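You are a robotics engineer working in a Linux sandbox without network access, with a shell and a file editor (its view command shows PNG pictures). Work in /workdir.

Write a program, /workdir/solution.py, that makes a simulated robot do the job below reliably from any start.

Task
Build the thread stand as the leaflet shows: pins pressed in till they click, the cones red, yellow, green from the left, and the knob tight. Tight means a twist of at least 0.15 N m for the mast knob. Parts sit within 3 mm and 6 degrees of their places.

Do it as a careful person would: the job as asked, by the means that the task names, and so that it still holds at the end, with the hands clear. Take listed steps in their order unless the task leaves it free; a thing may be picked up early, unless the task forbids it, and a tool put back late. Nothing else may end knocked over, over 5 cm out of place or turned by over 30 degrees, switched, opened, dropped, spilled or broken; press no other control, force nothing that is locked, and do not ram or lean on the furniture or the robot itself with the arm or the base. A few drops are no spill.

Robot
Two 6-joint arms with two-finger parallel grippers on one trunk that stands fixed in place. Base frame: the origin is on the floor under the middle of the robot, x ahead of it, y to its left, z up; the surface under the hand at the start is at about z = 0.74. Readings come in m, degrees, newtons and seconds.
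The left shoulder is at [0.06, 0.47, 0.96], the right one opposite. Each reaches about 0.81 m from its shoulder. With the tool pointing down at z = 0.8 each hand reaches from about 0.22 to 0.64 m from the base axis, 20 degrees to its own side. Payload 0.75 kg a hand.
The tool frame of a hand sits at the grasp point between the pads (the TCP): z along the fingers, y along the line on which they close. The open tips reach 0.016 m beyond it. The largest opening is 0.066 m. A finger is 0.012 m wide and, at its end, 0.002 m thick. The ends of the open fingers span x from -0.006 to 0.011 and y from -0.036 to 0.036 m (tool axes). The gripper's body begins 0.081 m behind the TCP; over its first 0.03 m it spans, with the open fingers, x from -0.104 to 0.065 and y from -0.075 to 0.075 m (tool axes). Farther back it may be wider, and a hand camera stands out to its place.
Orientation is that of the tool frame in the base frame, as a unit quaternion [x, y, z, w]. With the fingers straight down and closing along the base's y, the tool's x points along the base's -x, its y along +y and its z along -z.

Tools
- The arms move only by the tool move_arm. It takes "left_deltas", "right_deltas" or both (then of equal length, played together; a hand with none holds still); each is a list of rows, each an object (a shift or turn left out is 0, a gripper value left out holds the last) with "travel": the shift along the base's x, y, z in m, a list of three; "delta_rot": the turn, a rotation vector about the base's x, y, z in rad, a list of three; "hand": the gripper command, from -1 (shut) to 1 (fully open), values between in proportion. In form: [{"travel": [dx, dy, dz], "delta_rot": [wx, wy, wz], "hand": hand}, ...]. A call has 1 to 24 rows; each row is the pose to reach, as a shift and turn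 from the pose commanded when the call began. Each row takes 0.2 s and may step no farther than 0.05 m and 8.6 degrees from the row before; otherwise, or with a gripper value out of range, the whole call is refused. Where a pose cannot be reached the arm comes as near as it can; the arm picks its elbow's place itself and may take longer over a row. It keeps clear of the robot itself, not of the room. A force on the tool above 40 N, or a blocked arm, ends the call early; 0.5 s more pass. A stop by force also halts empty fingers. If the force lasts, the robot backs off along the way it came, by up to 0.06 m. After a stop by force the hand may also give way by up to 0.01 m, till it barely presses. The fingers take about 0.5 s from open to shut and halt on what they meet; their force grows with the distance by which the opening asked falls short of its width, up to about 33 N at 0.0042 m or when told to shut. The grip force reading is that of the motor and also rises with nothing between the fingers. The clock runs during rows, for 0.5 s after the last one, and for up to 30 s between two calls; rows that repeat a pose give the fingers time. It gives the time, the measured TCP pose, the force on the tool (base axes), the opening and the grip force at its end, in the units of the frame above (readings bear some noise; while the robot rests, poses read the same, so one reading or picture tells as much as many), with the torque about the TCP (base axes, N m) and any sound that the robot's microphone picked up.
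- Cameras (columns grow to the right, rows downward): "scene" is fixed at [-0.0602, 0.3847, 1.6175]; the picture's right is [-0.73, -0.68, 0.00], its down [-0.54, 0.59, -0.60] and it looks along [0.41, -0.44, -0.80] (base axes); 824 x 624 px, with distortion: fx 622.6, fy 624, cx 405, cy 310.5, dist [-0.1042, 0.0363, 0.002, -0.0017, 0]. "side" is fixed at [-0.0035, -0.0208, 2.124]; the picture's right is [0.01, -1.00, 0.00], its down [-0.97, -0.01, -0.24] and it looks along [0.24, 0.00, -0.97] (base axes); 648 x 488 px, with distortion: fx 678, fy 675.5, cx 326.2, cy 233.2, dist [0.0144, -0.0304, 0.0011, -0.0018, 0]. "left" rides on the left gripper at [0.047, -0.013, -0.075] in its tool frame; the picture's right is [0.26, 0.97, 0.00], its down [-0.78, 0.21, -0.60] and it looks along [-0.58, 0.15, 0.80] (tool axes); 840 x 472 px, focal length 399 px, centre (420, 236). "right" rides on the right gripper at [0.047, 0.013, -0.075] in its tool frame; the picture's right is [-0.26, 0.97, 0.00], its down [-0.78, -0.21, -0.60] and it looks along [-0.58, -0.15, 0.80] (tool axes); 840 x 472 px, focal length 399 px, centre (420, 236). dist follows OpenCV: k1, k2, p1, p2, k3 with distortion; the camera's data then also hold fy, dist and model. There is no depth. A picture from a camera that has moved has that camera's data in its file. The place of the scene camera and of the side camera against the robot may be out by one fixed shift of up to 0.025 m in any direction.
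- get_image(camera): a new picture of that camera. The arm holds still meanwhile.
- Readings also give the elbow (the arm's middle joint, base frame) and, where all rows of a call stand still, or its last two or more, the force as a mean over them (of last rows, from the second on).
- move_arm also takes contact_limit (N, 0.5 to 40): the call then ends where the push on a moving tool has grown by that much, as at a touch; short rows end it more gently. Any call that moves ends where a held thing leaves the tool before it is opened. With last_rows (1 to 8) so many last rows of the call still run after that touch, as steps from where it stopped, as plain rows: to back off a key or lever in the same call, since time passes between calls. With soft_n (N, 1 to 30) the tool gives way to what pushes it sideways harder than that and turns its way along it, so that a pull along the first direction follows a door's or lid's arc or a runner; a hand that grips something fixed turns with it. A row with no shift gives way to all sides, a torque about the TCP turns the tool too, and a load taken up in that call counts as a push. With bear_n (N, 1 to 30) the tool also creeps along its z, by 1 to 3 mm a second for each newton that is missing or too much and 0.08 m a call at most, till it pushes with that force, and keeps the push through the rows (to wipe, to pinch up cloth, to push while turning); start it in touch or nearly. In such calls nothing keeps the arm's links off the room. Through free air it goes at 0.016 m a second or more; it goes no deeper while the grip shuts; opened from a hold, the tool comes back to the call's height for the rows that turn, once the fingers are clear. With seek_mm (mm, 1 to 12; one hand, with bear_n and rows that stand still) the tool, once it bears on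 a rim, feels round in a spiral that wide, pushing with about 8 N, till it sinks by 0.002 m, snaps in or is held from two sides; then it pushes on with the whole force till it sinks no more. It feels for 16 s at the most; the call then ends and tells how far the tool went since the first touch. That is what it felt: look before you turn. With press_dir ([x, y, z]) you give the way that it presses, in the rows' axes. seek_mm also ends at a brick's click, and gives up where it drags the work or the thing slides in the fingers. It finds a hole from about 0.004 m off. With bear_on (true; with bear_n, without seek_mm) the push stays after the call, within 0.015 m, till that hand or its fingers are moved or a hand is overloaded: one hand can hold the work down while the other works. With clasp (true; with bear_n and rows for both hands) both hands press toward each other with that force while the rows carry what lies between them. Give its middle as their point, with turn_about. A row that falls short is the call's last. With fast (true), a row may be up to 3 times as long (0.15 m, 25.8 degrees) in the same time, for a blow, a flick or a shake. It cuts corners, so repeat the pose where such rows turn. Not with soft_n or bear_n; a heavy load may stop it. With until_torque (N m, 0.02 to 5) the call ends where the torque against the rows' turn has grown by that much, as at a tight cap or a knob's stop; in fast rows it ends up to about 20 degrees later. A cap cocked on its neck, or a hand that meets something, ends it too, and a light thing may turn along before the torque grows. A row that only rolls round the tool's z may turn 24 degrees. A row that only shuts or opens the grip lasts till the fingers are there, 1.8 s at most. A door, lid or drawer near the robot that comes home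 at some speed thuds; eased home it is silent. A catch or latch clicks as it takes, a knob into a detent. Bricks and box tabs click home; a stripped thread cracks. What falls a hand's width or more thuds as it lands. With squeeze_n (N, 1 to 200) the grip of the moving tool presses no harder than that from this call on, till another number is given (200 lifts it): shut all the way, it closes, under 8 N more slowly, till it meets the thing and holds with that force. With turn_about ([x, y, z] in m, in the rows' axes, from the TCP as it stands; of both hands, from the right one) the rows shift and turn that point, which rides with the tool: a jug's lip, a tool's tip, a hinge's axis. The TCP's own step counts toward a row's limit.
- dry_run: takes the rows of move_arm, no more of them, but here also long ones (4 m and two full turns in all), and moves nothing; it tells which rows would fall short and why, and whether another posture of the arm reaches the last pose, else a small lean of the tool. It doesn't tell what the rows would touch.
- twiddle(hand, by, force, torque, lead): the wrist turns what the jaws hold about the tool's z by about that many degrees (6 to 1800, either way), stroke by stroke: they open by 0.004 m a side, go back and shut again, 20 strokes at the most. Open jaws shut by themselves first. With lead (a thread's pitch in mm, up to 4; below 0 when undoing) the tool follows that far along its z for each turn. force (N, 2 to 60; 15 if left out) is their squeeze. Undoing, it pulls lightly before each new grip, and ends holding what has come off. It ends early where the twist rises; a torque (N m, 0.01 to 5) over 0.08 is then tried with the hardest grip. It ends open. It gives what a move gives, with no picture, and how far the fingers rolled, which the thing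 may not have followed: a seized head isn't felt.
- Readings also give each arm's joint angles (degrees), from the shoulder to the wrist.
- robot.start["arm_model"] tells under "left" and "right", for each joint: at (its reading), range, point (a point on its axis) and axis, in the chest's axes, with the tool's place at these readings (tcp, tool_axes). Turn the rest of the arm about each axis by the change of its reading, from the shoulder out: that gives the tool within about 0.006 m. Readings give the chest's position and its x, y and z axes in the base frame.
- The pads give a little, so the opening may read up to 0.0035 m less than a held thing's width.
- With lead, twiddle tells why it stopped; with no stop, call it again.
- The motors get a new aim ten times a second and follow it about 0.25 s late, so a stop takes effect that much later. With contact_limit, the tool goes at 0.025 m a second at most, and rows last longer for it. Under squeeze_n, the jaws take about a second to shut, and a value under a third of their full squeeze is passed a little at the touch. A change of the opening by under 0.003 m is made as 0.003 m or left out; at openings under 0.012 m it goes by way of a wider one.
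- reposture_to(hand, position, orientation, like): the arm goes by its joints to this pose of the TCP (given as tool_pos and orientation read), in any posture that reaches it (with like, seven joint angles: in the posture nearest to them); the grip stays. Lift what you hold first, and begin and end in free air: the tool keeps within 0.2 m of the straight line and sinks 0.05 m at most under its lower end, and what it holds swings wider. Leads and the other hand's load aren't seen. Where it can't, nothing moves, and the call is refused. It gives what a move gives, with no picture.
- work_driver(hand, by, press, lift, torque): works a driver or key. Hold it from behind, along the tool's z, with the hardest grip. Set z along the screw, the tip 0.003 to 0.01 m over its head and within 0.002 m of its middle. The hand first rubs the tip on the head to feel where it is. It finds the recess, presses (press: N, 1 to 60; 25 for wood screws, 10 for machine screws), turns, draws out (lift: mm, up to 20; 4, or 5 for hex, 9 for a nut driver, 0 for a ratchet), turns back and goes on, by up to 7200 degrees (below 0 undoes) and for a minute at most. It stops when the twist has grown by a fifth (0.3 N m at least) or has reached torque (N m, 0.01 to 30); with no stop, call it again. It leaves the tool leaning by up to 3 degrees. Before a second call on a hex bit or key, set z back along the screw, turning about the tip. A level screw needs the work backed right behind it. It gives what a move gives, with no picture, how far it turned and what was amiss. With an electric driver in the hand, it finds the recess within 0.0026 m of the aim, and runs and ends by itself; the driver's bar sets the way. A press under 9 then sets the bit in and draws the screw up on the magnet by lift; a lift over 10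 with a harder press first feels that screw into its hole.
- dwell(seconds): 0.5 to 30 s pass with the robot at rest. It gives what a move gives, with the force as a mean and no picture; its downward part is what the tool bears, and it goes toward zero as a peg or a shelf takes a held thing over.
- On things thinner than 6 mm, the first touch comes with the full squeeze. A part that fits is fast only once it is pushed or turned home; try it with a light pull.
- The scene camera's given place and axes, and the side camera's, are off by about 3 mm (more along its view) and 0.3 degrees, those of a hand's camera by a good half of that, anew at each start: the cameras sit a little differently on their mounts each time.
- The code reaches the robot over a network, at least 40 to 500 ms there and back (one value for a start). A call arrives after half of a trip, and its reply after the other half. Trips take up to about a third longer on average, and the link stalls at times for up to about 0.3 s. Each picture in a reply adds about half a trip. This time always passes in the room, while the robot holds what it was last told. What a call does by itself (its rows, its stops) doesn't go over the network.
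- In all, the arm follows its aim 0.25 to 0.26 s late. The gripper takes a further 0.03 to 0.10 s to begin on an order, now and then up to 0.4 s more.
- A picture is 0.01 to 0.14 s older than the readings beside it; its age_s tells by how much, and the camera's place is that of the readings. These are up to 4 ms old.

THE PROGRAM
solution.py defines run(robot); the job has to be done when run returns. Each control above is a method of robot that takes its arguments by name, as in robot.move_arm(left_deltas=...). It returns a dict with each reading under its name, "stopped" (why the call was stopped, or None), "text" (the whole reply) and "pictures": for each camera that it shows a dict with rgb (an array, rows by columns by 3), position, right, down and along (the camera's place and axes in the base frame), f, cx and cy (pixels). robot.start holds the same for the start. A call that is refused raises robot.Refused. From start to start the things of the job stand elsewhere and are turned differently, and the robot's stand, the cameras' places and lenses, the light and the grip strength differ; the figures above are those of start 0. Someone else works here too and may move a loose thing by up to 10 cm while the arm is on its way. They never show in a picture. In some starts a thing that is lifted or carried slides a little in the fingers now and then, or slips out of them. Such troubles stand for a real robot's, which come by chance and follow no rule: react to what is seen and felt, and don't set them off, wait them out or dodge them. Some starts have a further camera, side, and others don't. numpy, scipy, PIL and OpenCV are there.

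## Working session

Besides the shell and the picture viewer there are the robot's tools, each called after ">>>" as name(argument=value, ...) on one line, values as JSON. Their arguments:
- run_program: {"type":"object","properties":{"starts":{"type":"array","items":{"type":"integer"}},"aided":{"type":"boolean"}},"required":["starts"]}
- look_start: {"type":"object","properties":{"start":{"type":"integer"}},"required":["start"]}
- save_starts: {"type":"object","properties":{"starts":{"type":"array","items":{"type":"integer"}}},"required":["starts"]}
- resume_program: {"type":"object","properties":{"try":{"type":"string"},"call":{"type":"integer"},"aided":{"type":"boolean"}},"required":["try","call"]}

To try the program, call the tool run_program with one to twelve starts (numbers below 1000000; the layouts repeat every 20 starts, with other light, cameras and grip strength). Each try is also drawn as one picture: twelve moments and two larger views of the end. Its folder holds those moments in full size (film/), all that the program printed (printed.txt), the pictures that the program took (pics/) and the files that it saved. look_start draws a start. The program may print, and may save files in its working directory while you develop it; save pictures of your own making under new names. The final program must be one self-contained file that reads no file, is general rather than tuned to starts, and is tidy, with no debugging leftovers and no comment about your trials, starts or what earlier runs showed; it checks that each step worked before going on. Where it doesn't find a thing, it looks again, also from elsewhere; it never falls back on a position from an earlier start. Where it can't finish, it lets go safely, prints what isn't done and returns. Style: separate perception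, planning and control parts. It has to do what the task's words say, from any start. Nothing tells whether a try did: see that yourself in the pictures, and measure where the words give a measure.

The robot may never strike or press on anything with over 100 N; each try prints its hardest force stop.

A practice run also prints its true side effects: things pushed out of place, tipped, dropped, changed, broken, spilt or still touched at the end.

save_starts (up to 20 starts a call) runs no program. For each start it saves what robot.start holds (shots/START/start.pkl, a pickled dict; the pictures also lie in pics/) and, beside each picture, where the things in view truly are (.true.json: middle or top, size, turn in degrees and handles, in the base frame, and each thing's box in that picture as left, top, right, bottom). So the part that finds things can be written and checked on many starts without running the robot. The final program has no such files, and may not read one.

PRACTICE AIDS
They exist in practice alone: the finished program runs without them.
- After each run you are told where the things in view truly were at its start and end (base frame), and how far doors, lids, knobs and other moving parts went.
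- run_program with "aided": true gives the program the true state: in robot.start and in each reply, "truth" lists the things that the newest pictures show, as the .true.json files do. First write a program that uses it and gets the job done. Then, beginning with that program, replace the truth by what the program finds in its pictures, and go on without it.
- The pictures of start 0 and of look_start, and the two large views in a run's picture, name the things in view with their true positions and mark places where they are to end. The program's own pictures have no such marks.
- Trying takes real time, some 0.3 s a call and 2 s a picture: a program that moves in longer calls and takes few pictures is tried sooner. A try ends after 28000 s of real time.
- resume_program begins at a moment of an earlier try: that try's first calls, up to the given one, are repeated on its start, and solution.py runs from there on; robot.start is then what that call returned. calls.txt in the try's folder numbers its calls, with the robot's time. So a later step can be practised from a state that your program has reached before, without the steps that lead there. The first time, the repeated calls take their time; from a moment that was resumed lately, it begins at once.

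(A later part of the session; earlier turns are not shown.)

```bash
cd /workdir; cat src/50_control.py src/70_job.py
```

```text
# ==================================================================================================
# Control
# ==================================================================================================

CLICKS = ("snap", "click")


class Link:
    """Makes the calls to the robot, and keeps its latest readings and the sounds that it heard."""

    def __init__(self, robot):
        self.robot, self.reading, self.sounds = robot, robot.start, []

    def ask(self, tool, **arguments):
        try:
            reply = getattr(self.robot, tool)(**arguments)
        except self.robot.Refused as refusal:
            raise Setback(f"the robot refused a call: {refusal}") from refusal
        if reply.get("heard"):
            self.sounds.append(reply["heard"])
        return reply

    def call(self, tool, **arguments):
        self.reading = self.ask(tool, **arguments)
        return self.reading

    def picture(self, camera):
        return self.ask("get_image", camera=camera)["pictures"][camera]

    def heard(self, *words):
        return any(word in sound for sound in self.sounds for word in words)


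class Hand:
    """Moves one arm. Its joints trail their commands by a play that depends on the way they last
    turned, so the commands lead by as much, and what is left is taken out by the readings."""

    PLAY = np.radians([0.14, 0.35, 0.22, 0.21, 0.17, 0.18])
    PLAY_BY_LOAD = np.radians([0, 0.07, 0.03, 0, 0, 0])   # these three for each N m
    SAG_BY_LOAD = np.radians([0, 0.16, 0.1, 0, 0, 0])
    GIVE = np.radians([1.2, 0.22, 0.25, 5.5, 1.5, 5.5])
    GRID = np.stack(np.meshgrid(*[np.linspace(-1, 1, 13)] * 3), -1).reshape(-1, 3)

    def __init__(self, link, arm):
        self.link, self.arm, self.name, self.chain = link, arm, arm.name, arm.chain
        self.aim = self.command(self.q, 0)                # the standing command to the joints
        self.load, self.hold = None, None                 # the part in the fingers, and its pose in the tool frame
        self.grasp = None

    @property
    def q(self):
        """The joint angles, refined by the tool's place, which is read more finely."""
        q = np.radians(self.link.reading[f"{self.name}_joint angles"])[JOINTS]
        slope = self.chain.slope(q)[:3]
        miss = self.link.reading[f"{self.name}_tool_pos"] - self.chain.forward(q)[:3, 3]
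        return q + slope.T @ np.linalg.solve(slope @ slope.T + 0.03 * np.eye(3), miss)

    @property
    def tool(self):
        return self.arm.tool(self.q)

    @property
    def opening(self):
        return self.link.reading[f"{self.name}_width"]

    @property
    def force(self):
        """How hard the tool seems to bear down, in newtons; friction in the joints adds to it."""
        reading = self.link.reading
        return reading.get(f"{self.name}_mean force", reading[f"{self.name}_wrist_force"])[2]

    def grips(self, grasp):
        return -5 * MM < self.opening - grasp.width < 5 * MM

    def points(self):
        """Points all over the gripper and its load, in the tool frame."""
        solids = placed(self.load.kind.solids, self.hold) if self.load else []
        return np.vstack([gripper_points(self.opening)] + [surface_points(solid, 12 * MM) for solid in solids])

    def miss(self, goal, point):
        """The shift that a point of the tool still has to make to lie as it does at a tool pose."""
        return carry(goal, point) - carry(self.tool, point)

    def height(self, goal, point):
        return -self.miss(goal, point)[2]

    def slope(self, point):
        return np.kron(np.eye(2), self.arm.calibration.frame(self.name)[:3, :3]) @ self.chain.slope(self.q, point)

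    def play(self, q):
        return self.PLAY + self.PLAY_BY_LOAD * np.abs(self.chain.weight_torques(q))

    def command(self, q, way):
        """The command that holds a posture after the joints have turned forward (1) or back (-1)."""
        return q + self.play(q) * way - self.SAG_BY_LOAD * self.chain.weight_torques(q)

    def send(self, poses, **options):
        """Plays the rows from one commanded pose through some more, and waits on the last."""
        steps = poses[:1]
        for start, end in zip(poses, poses[1:]):
            twist = gap(end, start)
            pieces = int(1 + max(norm(twist[:3]) / 0.048, norm(twist[3:]) / (8.4 * DEG)))
            steps += [nudged(start, twist * (i + 1) / pieces) for i in range(pieces)]
        steps.append(steps[-1])
        for first in range(1, len(steps), 24):
            twists = [gap(t, steps[first - 1]) for t in steps[first:first + 24]]
            rows = [{"travel": twist[:3].tolist(), "delta_rot": twist[3:].tolist()} for twist in twists]
            stopped = self.link.call("move_arm", **{f"{self.name}_deltas": rows}, **options)["stopped"]
            if stopped:
                self.aim = self.command(self.q, 0)
                raise Stopped(f"the {self.name} arm {stopped}")

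    def aim_at(self, commands, **options):
        self.send([self.chain.forward(command) for command in [self.aim, *commands]], **options)
        self.aim = commands[-1]

    def set_fingers(self, opening, squeeze=200):
        row = {"hand": float(np.clip(2 * opening / FULL_OPENING - 1, -1, 1))}
        self.link.call("move_arm", **{f"{self.name}_deltas": [row, row]}, squeeze_n=squeeze)

    # ---- through free air ----

    def timed(self, path, step):
        """Resamples a joint path into rows of about `step`, with a gentle start and end."""
        tools = [self.chain.forward(q) for q in path]
        twists = np.array([gap(b, a) for a, b in zip(tools, tools[1:])])
        lengths = np.maximum(np.linalg.norm(twists[:, :3], axis=1), 0.28 * np.linalg.norm(twists[:, 3:], axis=1))
        run = np.r_[0, np.cumsum(lengths + 1e-9)]
        count = int(np.ceil(run[-1] / step + (2 if run[-1] > step else 0)))
        pace = np.cumsum([min(i + 1, count - i, 3) for i in range(count)])
        return np.array([np.interp(run[-1] * pace / pace[-1], run, angles) for angles in np.transpose(path)]).T

    def move(self, path, step=30 * MM, **options):
        """Runs through a joint path from the present posture."""
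        if path is None:
            raise Setback(f"the {self.name} arm has no way to its goal")
        last, way, commands = self.q, np.zeros(6), []
        for q in self.timed([last, *path], step):
            way, last = np.where(np.abs(q - last) > 0.01 * DEG, np.sign(q - last), way), q
            commands.append(self.command(q, way))
        self.aim_at(commands, **options)
        self.aim = self.aim + np.abs(way) * (self.q - last)

    def glide(self, goal, step=12 * MM, **options):
        """Moves the tool along a straight line."""
        self.move(straight_path(self.arm, self.tool, goal), step, **options)

    # ---- by small steps ----

    def shift(self, shift):
        """Shifts the command without turning it."""
        self.aim = self.aim + np.linalg.solve(self.slope(TIP), np.r_[shift, 0, 0, 0])
        self.send([pose(), pose(shift @ self.arm.calibration.frame(self.name)[:3, :3])])

    def steer(self, goal, point, push=None):
        """One small step of a point of the tool toward its goal.

        The robot follows turns only coarsely, so the command is just shifted, by as much as takes
        up the play of the joints concerned. With `push` the tool may be in touch, and the step is
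        planned for bearing down with so many newtons.
        """
        q, slope, want = self.q, self.slope(point), self.miss(goal, point)
        follow, give, play = np.linalg.inv(slope)[:, :3], self.GIVE * slope[2], self.play(q)
        lead, shift = self.aim - self.command(q, 0) + give * (push or 0), want
        for span in np.array([9, 2.4, 0.6]) * MM:
            shifts = shift + span * self.GRID
            leads = lead + shifts @ follow.T
            turns = leads - np.clip(leads, -play, play)
            errors = np.c_[(turns @ slope[:3].T - want) * [1, 1, 0.4], 0.04 * turns, 0.06 * (shifts - want)]
            best = np.argmin((errors ** 2).sum(1))
            shift = shifts[best]
        self.shift(shift)
        turned = self.q - q
        short = turns[best] - turned
        if push is not None:
            short -= give * (slope[2] @ short) / (slope[2] @ give)
        self.aim = self.aim - 0.6 * short
        if push is None:
            self.aim = np.where(np.abs(turned) > 0.15 * DEG, self.command(self.q, np.sign(turned)), self.aim)

    def approach(self, goal, point, way=Z, tolerance=0.7 * MM):
        """Brings a point of the tool to its goal with a run-up from the side `way`."""
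        across = unit(np.cross(Z, carry(goal, point) - self.arm.shoulder))
        for tries in range(4):
            self.glide(shifted(goal, 19 * MM * way + 3 * MM * across), 8 * MM)
            self.glide(shifted(goal, 9 * MM * way + 1 * MM * across), 5 * MM)
            for distance, aside in ((5, 0.4), (2.3, 0), (0, 0)):
                self.steer(shifted(goal, (distance * way + aside * across) * MM), point)
            if norm(np.cross(self.miss(goal, point), way)) < tolerance * (1 + tries / 3):
                return

    # ---- in touch ----

    def softness(self, point):
        """How far the command has to sink for each newton of push."""
        slope = self.slope(point)[2]
        return slope @ (self.GIVE * slope)

    def push(self, point, more):
        """Bears down harder, by leading each joint as far as it will give."""
        self.aim_at([self.aim - self.GIVE * self.slope(point)[2] * more])

    def lower(self, goal, point, floor, force=7, step=2 * MM, axis=Z):
        """Lowers a point of the tool along an axis through its goal, to the height `floor` over
        that or till it bears on something with about `force`. Returns the height that it came to."""
        height, push, softness, free = self.height(goal, point), 0, self.softness(point), min(self.force, 3)
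        for _ in range(60):
            borne, aside = self.force - free, norm(self.miss(shifted(goal, height * axis), point))
            if height < floor or (push > 0 and borne > force) or push > 1.6 * force:
                break
            if push == 0 or (push < 2 and borne < 2.5 and aside > 0.7 * MM):
                asked = min(step, height - floor + MM)
                self.steer(shifted(goal, (height - asked) * axis), point, 0)
            elif push < 3 and borne < 6:
                asked = 2.2 * MM
                self.shift(-asked * axis)
            else:
                asked = force / 4 * softness
                self.push(point, force / 4)
            sunk = height - self.height(goal, point)
            dbg("      lower %.1f" % push, -self.miss(goal, point) / MM, self.force, tload(self))  # DEBUG
            height, push = height - sunk, 0 if sunk > asked / 2 else push + (asked - sunk) / softness
        return height

    def press(self, goal, point, force):
        """Presses harder by steps, keeping a point of the tool over its goal, till something
        clicks or the force reads that high. Tells whether it clicked."""
        self.link.sounds.clear()
        for _ in range(36):
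            if self.force > force or self.link.heard(*CLICKS):
                break
            slope, aside = self.slope(point)[:3], self.miss(goal, point) * [1, 1, 0]
            more = np.interp(norm(aside), [MM, 3 * MM], [2.5, 0.5])
            self.shift(0.8 * aside - more * slope @ (self.GIVE * slope[2]))
            dbg("      press", -self.miss(goal, point) / MM, self.force, self.link.sounds, tpin(self.link.reading))  # DEBUG
        return self.link.heard(*CLICKS)

    def ease(self):
        """Takes the push off the tool."""
        self.aim_at([self.command(self.q, 0)])


# ==================================================================================================
# The workplace: where things are, kept up to date by looking
# ==================================================================================================

class Part:
    def __init__(self, kind, colour):
        self.kind, self.colour = kind, colour
        self.name = f"{colour} {kind.name}" if kind is CONE else kind.name
        self.pose = None                  # until it has been found
        self.lift = LIFT                  # by which it has to be raised to come free

    @property
    def place(self):
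        return self.pose[:3, 3]

    @property
    def solids(self):
        return [] if self.pose is None else placed(self.kind.solids, self.pose)


class Workplace:
    """Both hands, and what has been learnt about the arms and the things on the board."""

    REST = np.radians([15, -25, 105, 0, 95, 15])
    UNSURVEYED = [box([-0.3, -0.5, 0], [0.3, 0.5, 0.12])]

    def __init__(self, robot):
        self.link = Link(robot)
        chains = {name: Chain(robot.start, name) for name in SIDES}
        mounts = {name: find_mount(View(robot.start["pictures"][name]), side, robot.start[f"{name}_width"])
                  for name, side in SIDES.items()}
        self.calibration = Calibration(chains, mounts, pose([0.4, 0, BOARD_HEIGHT]))
        self.hands = [Hand(self.link, Arm(name, self.calibration)) for name in SIDES]
        self.parts = ([Part(CONE, colour) for colour in ("red", "yellow", "green")]
                      + [Part(GUIDE, "orange"), Part(MAST, "grey")] + [Part(HOLDER, "white") for _ in HOLES]
                      + [Part(KNOB, "dark")] + [Part(PIN, "grey") for _ in HOLES])
        self.supports, self.fitted = [], []

    def loose(self, kind, colour=None):
        return [part for part in self.parts
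                if part.kind is kind and colour in (None, part.colour) and part not in self.fitted]

    def other(self, hand):
        return next(other for other in self.hands if other is not hand)

    def fixtures(self):
        return FIXTURES + placed(SURROUNDINGS, self.calibration.frame("left"))

    def things(self, without=None):
        """The solids of all that is on the board or in a hand."""
        for hand in self.hands:
            if hand.load:
                hand.load.pose = hand.tool @ hand.hold
        return self.fixtures() + self.supports + [s for part in self.parts if part is not without for s in part.solids]

    def obstacles(self, hand):
        other = self.other(hand)
        unsure = self.UNSURVEYED if any(part.pose is None for part in self.parts) else []
        return self.things(hand.load) + unsure + gripper_solids(other.tool, other.opening)

    def travel(self, hand, q):
        hand.move(clear_path(hand.arm, hand.q, q, hand.points(), self.obstacles(hand)), (28 if hand.load else 42) * MM)

    def rest(self, hand):
        if np.abs(hand.q - self.REST).max() > 8 * DEG:
            self.travel(hand, self.REST)

    # ---- pictures ----

    def snap(self, hand):
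        """A picture from a hand, with the camera's expected pose and that pose's covariance."""
        view, other = View(self.link.picture(hand.name)), self.other(hand)
        view.pose, covariance = self.calibration.camera(hand.name, hand.q, view)
        hide_fingers(view, view.pose @ inverse(hand.arm.mount), hand.opening)
        hide_fingers(view, other.tool, other.opening, 3)
        view.arm_screens = [box(*corners, other.tool) for corners in GRIPPER_BOXES]
        return view, covariance

    def look(self, hand):
        """A picture from a hand; it refines the calibration if it shows enough of the landmarks."""
        view, covariance = self.snap(hand)
        view.screens = view.arm_screens + [s._replace(half=s.half + 2 * MM) for s in self.things()[len(FIXTURES):]]
        fit = find_camera(view, covariance)
        view.is_placed = fit.found > max(0.7 * fit.expected, 30)
        if view.is_placed:
            self.calibration.add(hand.name, hand.q, view, fit)
            view.pose = self.calibration.camera(hand.name, hand.q, view)[0]
        return view

    def screened(self, views, part):
        """Some views, set up so that all but one part hides what lies behind it."""
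        for view in views:
            view.screens = view.arm_screens + [s._replace(half=s.half - 0.5 * MM * is_low(s)) for s in self.things(part)]
        return views

    def vantages(self, hand, point, distance, **options):
        return vantages(hand.arm, point, distance, hand.points(), self.obstacles(hand), **options)

    # ---- the first look round ----

    def find_stand(self):
        """Looks over the bench from high up till the base plate shows, and tells which hand saw it."""
        for y in (0.05, -0.1, 0.2):
            for hand in self.hands:
                self.rest(self.other(hand))
                choice = self.vantages(hand, np.array([0, y * SIDES[hand.name], 0]), 0.33, tilts=(0, 15))
                self.travel(hand, min(choice, key=lambda v: hand.arm.strain(v.q) + norm(v.q[3:6:2]) / 4).q)
                stand = find_plate(self.snap(hand)[0])
                if stand is not None:
                    self.calibration.first_stand = self.calibration.first_stand @ stand
                    return hand
        raise Setback("the base plate is nowhere to be seen")

    def calibrate(self, hand):
        """Looks at the plate from the postures that teach most about the arm's errors."""
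        self.rest(self.other(hand))
        choice = [v for distance in (0.24, 0.31) for v in self.vantages(hand, PLATE_TOP * Z, distance)]
        good = 0

        def merit(v):
            doubt = np.linalg.slogdet(self.calibration.camera(hand.name, v.q)[1])[1] if good else -2 * norm(v.q[3:6:2])
            return doubt - 2 * hand.arm.strain(v.q) - norm(v.q - hand.q) / 2

        for _ in range(14):
            best = max(choice, key=merit)
            choice = [v for v in choice if v is not best]
            self.travel(hand, best.q)
            good += self.look(hand).is_placed
            if good == 5:
                return
        raise Setback(f"the {hand.name} camera cannot make out the base plate")

    def sweep(self, hand, aims, swing):
        """Pictures of some places on the board, taken by turns from a little left and right."""
        self.rest(self.other(hand))
        views = []
        for i, aim in enumerate(aims):
            bearing = hand.arm.outward(aim) + swing * (-1) ** i
            choice = self.vantages(hand, aim, 0.29, tilts=(-15, 0, 15, 30))
            if choice:
                best = min(choice, key=lambda v: hand.arm.strain(v.q) + abs(wrapped(heading(v.tool @ pose(rotation=DOWN)) - bearing))
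                           + 2 * lean(v.tool @ pose(rotation=DOWN)))
                self.travel(hand, best.q)
                views.append(self.look(hand))
        return views

    def identify(self, views, part):
        """The fit and stance of a part among the things in some views that are not accounted for."""
        others = [s for other in self.parts if other is not part for s in other.solids]
        best = None
        for stance in stances(part.kind, part.colour):
            for place in spot(views, part.kind, stance, 6):
                fit = fit_resting(self.screened(views, part), part.kind, place @ stance.pose)
                free = clearance(carry(fit.pose, surface_points(part.kind.solids[0], 10 * MM)), others) > -2 * MM
                if free and match(fit) > (match(best[0]) if best else 0.5):
                    best = fit, stance
                    if match(fit) > 0.7:
                        return best
        return best

    def recognise(self, views):
        """Finds in some views the parts whose places are not known."""
        for part in sorted(self.parts, key=lambda part: part.pose is None):
            found = self.identify(views, part) if part.pose is None else None
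            if found:
                fit, stance = found
                part.pose, part.lift = fit.pose, LIFT
                self.supports += placed(stance.supports, fit.pose @ inverse(stance.pose))
            for view in views:
                for solid in part.solids:
                    view.mask(view.taken, surface_points(solid, 50 * MM), 2)

    def survey(self):
        """Looks over the board, from other sides again if need be, till all parts have been found."""
        for swing in np.radians([20, -45, 70]):
            views = []
            for hand in self.hands:
                side = SIDES[hand.name]
                views += self.sweep(hand, [np.array([x, side * y, 0.02]) for x, y in
                                           ((-0.07, 0.19), (0.08, 0.2), (0.08, 0.33), (-0.07, 0.32))], side * swing)
            self.recognise(views)
            missing = [part.name for part in self.parts if part.pose is None]
            if not missing:
                return
        raise Setback(f"not found: {', '.join(missing)}")

    def begin(self):
        first = self.find_stand()
        self.calibrate(first)
        self.calibrate(self.other(first))
        self.survey()
```

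```bash
cd /workdir; cat src/80_steps.py src/90_run.py
```

```text
# ==================================================================================================
# Handling parts
# ==================================================================================================

SQUEEZE = {"cone": 20}                    # newtons, for what does not bear the full grip


def doubt_about(point, part, shift, angle, frame=np.eye(4)):
    """The covariance of a part's pose if it may have shifted, and turned about a point, along a frame's axes."""
    to_part = lever(part.place - point) @ np.kron(np.eye(2), frame[:3, :3])
    return to_part @ spread(shift, angle) @ to_part.T


def sight(work, views, part, doubt):
    """Looks for a part near where it is thought to be; notes its pose and tells whether it is there."""
    fit = fit_near(work.screened(views, part), part.kind, part.pose, doubt)
    dbg("   sight", part.name, round(match(fit), 2), fit.expected, gap(fit.pose, part.pose) / TWIST_UNITS, [int(v.is_placed) for v in views], show(views, part.kind, fit.pose))  # DEBUG
    if match(fit) > 0.45:
        part.pose = fit.pose
    return match(fit) > 0.45


def confirm(work, views, part, doubt):
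    """Measures a part that no hand holds, and gives it up for lost if it is not there."""
    if not sight(work, views, part, doubt):
        part.pose = None
        raise Setback(f"the {part.name} is not where it should be")


def pick(work, transfer):
    """Takes a close look at a part, grips it and lifts it."""
    hand, part, grasp = transfer.hand, transfer.part, transfer.grasp
    in_part = inverse(part.pose) @ transfer.pick
    work.rest(work.other(hand))
    hand.set_fingers(FULL_OPENING)
    work.travel(hand, hand.arm.joints(backed(transfer.pick), 3 * DEG))
    confirm(work, [work.look(hand)], part, spread([2, 2, 0.4], [0.3, 0.3, 2]))
    tool = part.pose @ in_part
    hand.set_fingers(grasp.opening)
    hand.glide(backed(tool, 50 * MM))
    hand.approach(tool, PINCH, -tool[:3, 2], 1.5 * MM)
    hand.set_fingers(0, SQUEEZE.get(part.kind.name, 200))
    dbg("   width", hand.opening, "hold err", gap(inverse(hand.tool) @ part.pose, inverse(in_part)) / TWIST_UNITS)  # DEBUG
    if not hand.grips(grasp):
        part.pose = None
        raise Setback(f"the fingers closed to {hand.opening / MM:.0f} mm on the {part.name}")
    hold = inverse(hand.tool) @ part.pose
    hand.load, hand.grasp, hand.hold = part, grasp, shifted(hold, (inverse(in_part) - hold)[1, 3] * Y)
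    hand.glide(shifted(hand.tool, part.lift * Z), 7 * MM)


def watch(work, hand, targets, tools, count=2):
    """Pictures by the other hand, from different sides, of some points beside a hand's working poses."""
    watcher = work.other(hand)
    watcher.set_fingers(FULL_OPENING)
    swollen = [s._replace(half=s.half + 12 * MM) for tool in tools for s in gripper_solids(tool, FULL_OPENING)]
    body = gripper_solids(tools[0], hand.opening)
    screens = [s._replace(half=s.half - 2 * MM) for s in work.things(hand.load) + body[:1] + body[2:]]
    screens = [s for s in screens if distances(targets, [s]).min() > 0]
    middle, across, sights, views = np.mean(targets, axis=0), tools[0][:3, 1], [], []

    def merit(v):
        way = unit(middle - v.eye)
        flat = unit(way[:2])
        fresh = 1 - abs(flat @ sights[0]) ** 2 if sights else abs(flat @ unit(across[:2]))
        return (3 * np.mean(~blocked(v.eye, targets, screens)) + 1.5 * fresh - 1.2 * abs(way[2] + 0.3)
                - 5 * norm(middle - v.eye) - watcher.arm.strain(v.q))

    choice = [v for distance in (0.17, 0.21, 0.26, 0.33) for v in vantages(
        watcher.arm, middle, distance, watcher.points(), work.things() + swollen, (0, 15, 30, 45))]
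    for _ in range(count):
        for best in sorted(choice, key=merit, reverse=True)[:8]:
            path = clear_path(watcher.arm, watcher.q, best.q, watcher.points(), work.obstacles(watcher))
            if path is not None:
                watcher.move(path, 42 * MM)
                views.append(work.look(watcher))
                sights.append(unit((middle - best.eye)[:2]))
                break
    if not views:
        raise Setback(f"the {watcher.name} hand finds no place to watch from")
    return views


def bring(work, hand, seat, tool):
    """Carries a part to over its seat, and measures how it lies in the fingers and where the seat is."""
    part, moves = hand.load, seat.moves(tool)
    work.travel(hand, hand.arm.joints(moves[0], 3 * DEG))
    targets = seat.place + np.outer(seat.depth + np.array([1, 6, 14, 22, 30]) * MM, seat.axis)
    views = watch(work, hand, targets, [*moves, tool]) + [work.look(hand)]
    doubt = doubt_about(carry(hand.tool, PINCH), part, [3, 0.6, 3], [1.2, 5, 1.2], hand.tool)
    if not (sight(work, views, part, doubt) or sight(work, views, part, 9 * doubt)):
        raise Setback(f"the {part.name} does not show in the fingers")
    hand.hold = inverse(hand.tool) @ part.pose
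    if seat.base:
        sight(work, views, seat.base, spread(0.6, 0.7))


def search_offsets(count):
    """Level offsets around a place, the nearest first."""
    return [0.6 * MM * np.sqrt(i) * turn(Z * 2.4 * i) @ X for i in range(count)]


def enter(hand, seat, lead, force, slack=0.7 * MM):
    """Lowers a held part by `lead` past the first touch, trying beside the spot if it meets a rim.

    Returns the tool pose for the seated part.
    """
    point, target = hand.hold[:3, 3], seat.tool(hand)
    for offset in search_offsets(8):
        goal = shifted(target, offset)
        hand.approach(shifted(goal, (seat.depth + 3 * MM) * seat.axis), point, tolerance=slack)
        dbg("    peck", offset / MM, -hand.miss(goal, point) / MM, hand.force)  # DEBUG
        if hand.lower(goal, point, seat.depth - lead, force, axis=seat.axis) < seat.depth - lead:
            return goal
        hand.ease()
    raise Setback(f"the {hand.load.name} does not go on")


def let_go(hand, seat):
    """Opens the fingers and backs them off the part."""
    part = hand.load
    hand.ease()
    part.pose, part.lift, hand.load = hand.tool @ hand.hold, max(seat.depth + HOVER, LIFT), None
    hand.set_fingers(hand.grasp.opening)
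    hand.glide(backed(hand.tool))
    hand.set_fingers(FULL_OPENING)


def inspect(work, part, guess, doubt):
    """Measures a part that has just been let go, with both hands' cameras."""
    part.pose = guess
    confirm(work, [work.look(hand) for hand in work.hands], part, doubt)


def check_seated(part, seat):
    error = gap(part.pose, seat.nearest(part.pose))
    dbg("   seated", error / TWIST_UNITS)  # DEBUG
    if norm(error[:3]) > 3.5 * MM or norm(error[3:]) > 5.5 * DEG:
        raise Setback(f"the {part.name} is {norm(error[:3]) / MM:.1f} mm and "
                      f"{norm(error[3:]) / DEG:.0f} degrees from its place")


def set_down(work, hand, seat, tool):
    """Sets a held part down on a flat place, and measures how it has come to rest."""
    part = hand.load
    work.travel(hand, hand.arm.joints(shifted(tool, LIFT * Z), 3 * DEG))
    hand.glide(shifted(tool, 10 * MM * Z), 8 * MM)
    hand.lower(tool, hand.hold[:3, 3], -10 * MM, 4, 3 * MM)
    let_go(hand, seat)
    part.pose = shifted(part.pose, (seat.place - part.place) * Z)
    confirm(work, [work.look(hand)], part, spread([2, 2, 0.6], 2))


# ---- the ways of fitting ---------------------------------------------------------------------------

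def press_home(work, pin, seat):
    """Presses on the top of a pin with shut fingertips, and tells whether it clicked."""
    top = carry(pin.pose, PIN_LENGTH * Z)
    options = []
    for hand in work.hands:
        for tilt in np.radians([-3, 3, 8, 15, 22, 30]):
            point = TIP + 4 * MM * X * np.clip((tilt + 3 * DEG) / (8 * DEG), 0, 1)
            tool = tool_at(top, attitude(hand.arm.outward(top), tilt), point)
            posture = best_posture(hand.arm, [tool], lambda t: [shifted(t, LIFT * Z)], 0, work.things(pin))
            if posture:
                options.append((posture.cost + ((tilt + 3 * DEG) / (20 * DEG)) ** 2, hand, tool, point))
    if not options:
        raise Setback("no hand reaches the top of the pin")
    _, hand, tool, point = min(options, key=lambda option: option[0])
    dbg("   press_home", hand.name, hand.arm.joints(tool) / DEG)  # DEBUG
    work.rest(work.other(hand))
    hand.set_fingers(0)
    work.travel(hand, hand.arm.joints(shifted(tool, LIFT * Z), 3 * DEG))
    hand.approach(shifted(tool, 3.5 * MM * Z), point)
    work.link.sounds.clear()
    if abs(hand.lower(tool, point, -3 * MM, 4)) < 3 * MM:
        hand.press(shifted(hand.tool, (seat.place - top) * [1, 1, 0]), point, 35)
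    hand.ease()
    hand.glide(shifted(hand.tool, LIFT * Z), 8 * MM)
    hand.set_fingers(FULL_OPENING)
    views = [work.look(hand)] + watch(work, hand, carry(pin.pose, np.outer([20, 40, 60, 80], Z) * MM), [hand.tool], 1)
    confirm(work, views, pin, doubt_about(pin.place, pin, [0.5, 0.5, 3], 2.5))
    return work.link.heard(*CLICKS)


def fit_pin(work, hand, seat):
    """Wedges a pin in its hole, and then presses it home."""
    pin = hand.load
    work.link.sounds.clear()
    goal = enter(hand, seat, 3.6 * MM, 13)
    hand.lower(goal, hand.hold[:3, 3], 5.3 * MM, 12)
    clicked = work.link.heard(*CLICKS)
    let_go(hand, seat)
    inspect(work, pin, shifted(seat.nearest(pin.pose), (0 if clicked else 4.5) * MM * Z), spread([0.5, 0.5, 1.5], 2.5))
    if not (clicked or any(press_home(work, pin, seat) for _ in range(3))):
        raise Setback("the pin does not click")


def slide_on(work, hand, seat):
    """Lowers a part onto a pin, or into the socket, till it rests."""
    part = hand.load
    goal = enter(hand, seat, 9 * MM, 5, {"cone": 4 * MM, "holder": 1.2 * MM}.get(part.kind.name, 0.7 * MM))
    hand.lower(goal, hand.hold[:3, 3], -6 * MM, 5, 6 * MM, seat.axis)
    let_go(hand, seat)
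    inspect(work, part, seat.nearest(part.pose), spread([1, 1, 3], 2))


def fit_guide(work, hand, seat):
    """Threads the guide over the stud, and then works it onto the square stub."""
    guide, point, stub = hand.load, hand.hold[:3, 3], MAST_STUB - MAST_SHOULDER
    target = enter(hand, seat, 7 * MM, 4)
    for offset in search_offsets(12):
        goal = shifted(target, offset)
        if offset.any():
            hand.glide(shifted(goal, (stub + 8 * MM) * Z), 5 * MM)
        if hand.lower(goal, point, -3 * MM, 4, axis=seat.axis) < stub / 2:
            break
    let_go(hand, seat)
    inspect(work, guide, guide.pose, spread([1, 1, 2], 2))


def screw_on(work, hand, seat):
    """Sets the knob on the stud and turns it, stroke by stroke, till it is tight."""
    knob, opening, grip = hand.load, hand.grasp.opening, carry(hand.hold, KNOB_HEIGHT / 2 * Z)
    tool = enter(hand, seat, 4 * MM, 4)
    height = hand.lower(tool, hand.hold[:3, 3], 0, 4, axis=seat.axis)
    others = [s for part in work.fitted if part.kind is CONE for s in part.solids] + work.fixtures()
    start, end = swing_range(hand.arm, tool, seat, opening, others)
    dbg("   arc", start / DEG, end / DEG, height / MM)  # DEBUG

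    def swing(angle, step, **options):
        goal = shifted(seat.turned(tool, angle), max(height, 0) * seat.axis)
        hand.move(straight_path(hand.arm, hand.tool, goal, grip), step, **options)
        return goal

    def stroke(step):
        """Turns the knob clockwise, and tells whether the torque has risen."""
        try:
            swing(end, step, until_torque=TIGHT)
        except Stopped as stop:
            if "torque" not in str(stop):
                raise
            return True
        return False

    def regrip():
        hand.set_fingers(opening)
        goal = swing(start, 40 * MM)
        for _ in range(3):
            if norm(hand.miss(goal, grip)) > 2.5 * MM:
                hand.steer(goal, grip)
        hand.set_fingers(0)
        if not hand.grips(hand.grasp):
            raise Setback("the fingers have lost the knob")

    knob.pose, hand.load, stops = seat.pose, None, 0
    for _ in range(int(MOST_TURNS * 2 * np.pi / (start - end))):
        stops = stops + 1 if stroke(12 * MM if stops else 35 * MM) else 0
        dbg("    stroke", stops, round(height / MM, 1), work.link.reading[hand.name + "_wrist_torque"], -hand.miss(tool, grip) / MM, tload(hand, KNOB), tload(hand, GUIDE))  # DEBUG
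        if stops == 2:
            break
        height -= PITCH * (start - end) / (2 * np.pi)
        regrip()
    else:
        raise Setback("the knob does not get tight")
    if work.link.heard("crack"):
        raise Setback("the knob's thread has cracked")
    guide = work.fitted[-1]
    if sight(work, [work.look(h) for h in work.hands], guide, spread(2, 2)):
        back = np.clip(-heading(guide.pose), 0, 4 * DEG)          # tightening turns the mast in its socket
        hand.move(straight_path(hand.arm, hand.tool, seat.turned(hand.tool, back), grip))
    hand.set_fingers(opening)
    hand.glide(backed(hand.tool))
    hand.set_fingers(FULL_OPENING)
    views = [work.look(h) for h in work.hands]
    sight(work, views, seat.base, spread(1, 1))
    knob.pose = seat.pose
    confirm(work, views, knob, spread(1.5, 2))


TIGHT = 0.24                              # N m; well over what is asked, since the torque is read coarsely
PITCH, MOST_TURNS = 1 * MM, 14


# ==================================================================================================
# The job
# ==================================================================================================

ATTEMPTS = 8
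EASY = 1.2                                # the cost of a transfer that needs no second thought


def leaflet(fitted):
    """The leaflet's steps in their order: the kind of part, its colour, its seat and how it is fitted."""
    for hole in HOLES:
        yield PIN, None, Seat(None, pose(hole - PEG_LENGTH * Z), PEG_LENGTH, 0), fit_pin
    over_pins = [Seat(pin, pose(PEG_LENGTH * Z), PIN_LENGTH - PEG_LENGTH, 0) for pin in fitted[:3]]
    for seat in over_pins:
        yield HOLDER, None, seat, slide_on
    for seat, colour in zip(over_pins, ("red", "yellow", "green")):
        yield CONE, colour, seat, slide_on
    yield MAST, None, Seat(None, pose(SOCKET * [1, 1, 0] + PLATE_TOP * Z), SOCKET[2] - PLATE_TOP, np.pi / 2), slide_on
    mast, stud = next(part for part in fitted if part.kind is MAST), MAST_LENGTH - MAST_SHOULDER
    square = turn(-Z * (heading(mast.pose) - 0.3 * wrapped(heading(mast.pose), np.pi / 2)))
    yield GUIDE, None, Seat(mast, pose(MAST_SHOULDER * Z, square), stud, 2 * np.pi), fit_guide
    yield KNOB, None, Seat(mast, pose((MAST_SHOULDER + GUIDE_HEIGHT) * Z), stud - GUIDE_HEIGHT, 0, 30 * DEG), screw_on


def choose_transfer(work, parts, seat, limit=np.inf):
    """The best hand, part and grasp for bringing one of some parts to a seat."""
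    best = None
    for part in parts:
        solids = work.things(part)
        for hand in sorted(work.hands, key=lambda hand: norm(hand.arm.shoulder - part.place)):
            best = plan_transfer(hand, part, seat, solids, limit) or best
            limit = limit if best is None else best.cost
    return best


def free_places(work, part, count=4):
    """Places on the board, clear of other things, that both arms reach as well as can be."""
    x, y = np.meshgrid(np.arange(-0.13, 0.14, 0.01), np.arange(-0.35, 0.35, 0.01))
    places = np.c_[x.ravel(), y.ravel(), np.full(x.size, 5 * MM)]
    size = max(s.half[0] for s in part.kind.solids)
    places = places[distances(places, work.things(part)[1:]) > size + 14 * MM] * [1, 1, 0]
    chosen = []
    for place in sorted(places, key=lambda place: max(norm(hand.arm.shoulder - place) for hand in work.hands)):
        if len(chosen) < count and all(norm(place - other) > 35 * MM for other in chosen):
            chosen.append(place)
    return chosen


def choose_relay(work, parts, seat, limit):
    """A transfer to a free place from which a part is brought to its seat more easily, or None."""
    best = None
    for part in (part for part in parts if part.kind in (HOLDER, CONE, KNOB)):
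        for place in free_places(work, part):
            stop, actual = Seat(None, pose(place), 0, 0), part.pose
            part.pose = stop.pose
            onward = choose_transfer(work, [part], seat, limit)
            part.pose = actual
            first = onward and choose_transfer(work, [part], stop, limit - onward.cost)
            if first:
                best, limit = first, first.cost + onward.cost
    return best


def fetch(work, parts, seat):
    """Picks up the best placed of some parts, by way of the other hand if that is surer."""
    transfer = choose_transfer(work, parts, seat)
    if transfer is None or transfer.cost > EASY:
        relay = choose_relay(work, parts, seat, transfer.cost - EASY / 2 if transfer else np.inf)
        if relay:
            dbg("  relay", transfer and transfer.cost, relay.cost, relay.seat.place)  # DEBUG
            pick(work, relay)
            set_down(work, relay.hand, relay.seat, relay.place)
            transfer = choose_transfer(work, [relay.part], seat)
    if transfer is None:
        raise Setback(f"no hand can bring the {parts[0].name} to its place")
    dbg("  fetch", transfer.part.name, transfer.hand.name, round(transfer.cost, 2), round(transfer.grasp.cost, 2), transfer.hand.arm.joints(transfer.place) / DEG)  # DEBUG
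    pick(work, transfer)
    return transfer


def regroup(work):
    """After a setback, draws the hands back and looks for whatever has got lost."""
    for hand in work.hands:
        if hand.load and not hand.grips(hand.grasp):
            hand.load.pose, hand.load = None, None
        if not hand.load:
            hand.set_fingers(min(max(hand.opening + 14 * MM, 26 * MM), FULL_OPENING))
        if carry(hand.tool, TIP)[2] < 0.24:
            hand.glide(shifted(hand.tool, 30 * MM * Z) if hand.load else backed(hand.tool, 50 * MM))
    if any(part.pose is None for part in work.parts):
        for hand in work.hands:
            hand.set_fingers(FULL_OPENING)
        work.survey()


def fit(work, parts, seat, method):
    """Fits one of some parts, trying again after setbacks, and returns it."""
    transfer = None
    for attempt in range(ATTEMPTS):
        try:
            if attempt:
                regroup(work)
            if transfer is None or transfer.hand.load is None:
                transfer = fetch(work, parts, seat)
            bring(work, transfer.hand, seat, transfer.place)
            method(work, transfer.hand, seat)
            check_seated(transfer.part, seat)
            return transfer.part
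        except Setback as setback:
            print(f"Setback: {setback}")
            dbg("  SETBACK", setback)  # DEBUG
    raise Setback(f"the {parts[0].name} could not be fitted")


def build(work):
    for kind, colour, seat, method in islice(leaflet(work.fitted), len(work.fitted), None):
        dbg("STEP", len(work.fitted), kind.name, getattr(work.link.robot, "n", ""), work.link.reading["time_s"])  # DEBUG
        checkpoint(work)  # DEBUG
        work.fitted.append(fit(work, work.loose(kind, colour), seat, method))


def run(robot):
    work = Workplace(robot)
    try:
        work.begin()
        build(work)
        print("The thread stand is built.")
    except Setback as setback:
        missing = [part.name for part in work.parts if part not in work.fitted]
        print(f"Not finished, as {setback}. Not fitted: {', '.join(missing)}.")
    for hand in work.hands:
        work.rest(hand)
```

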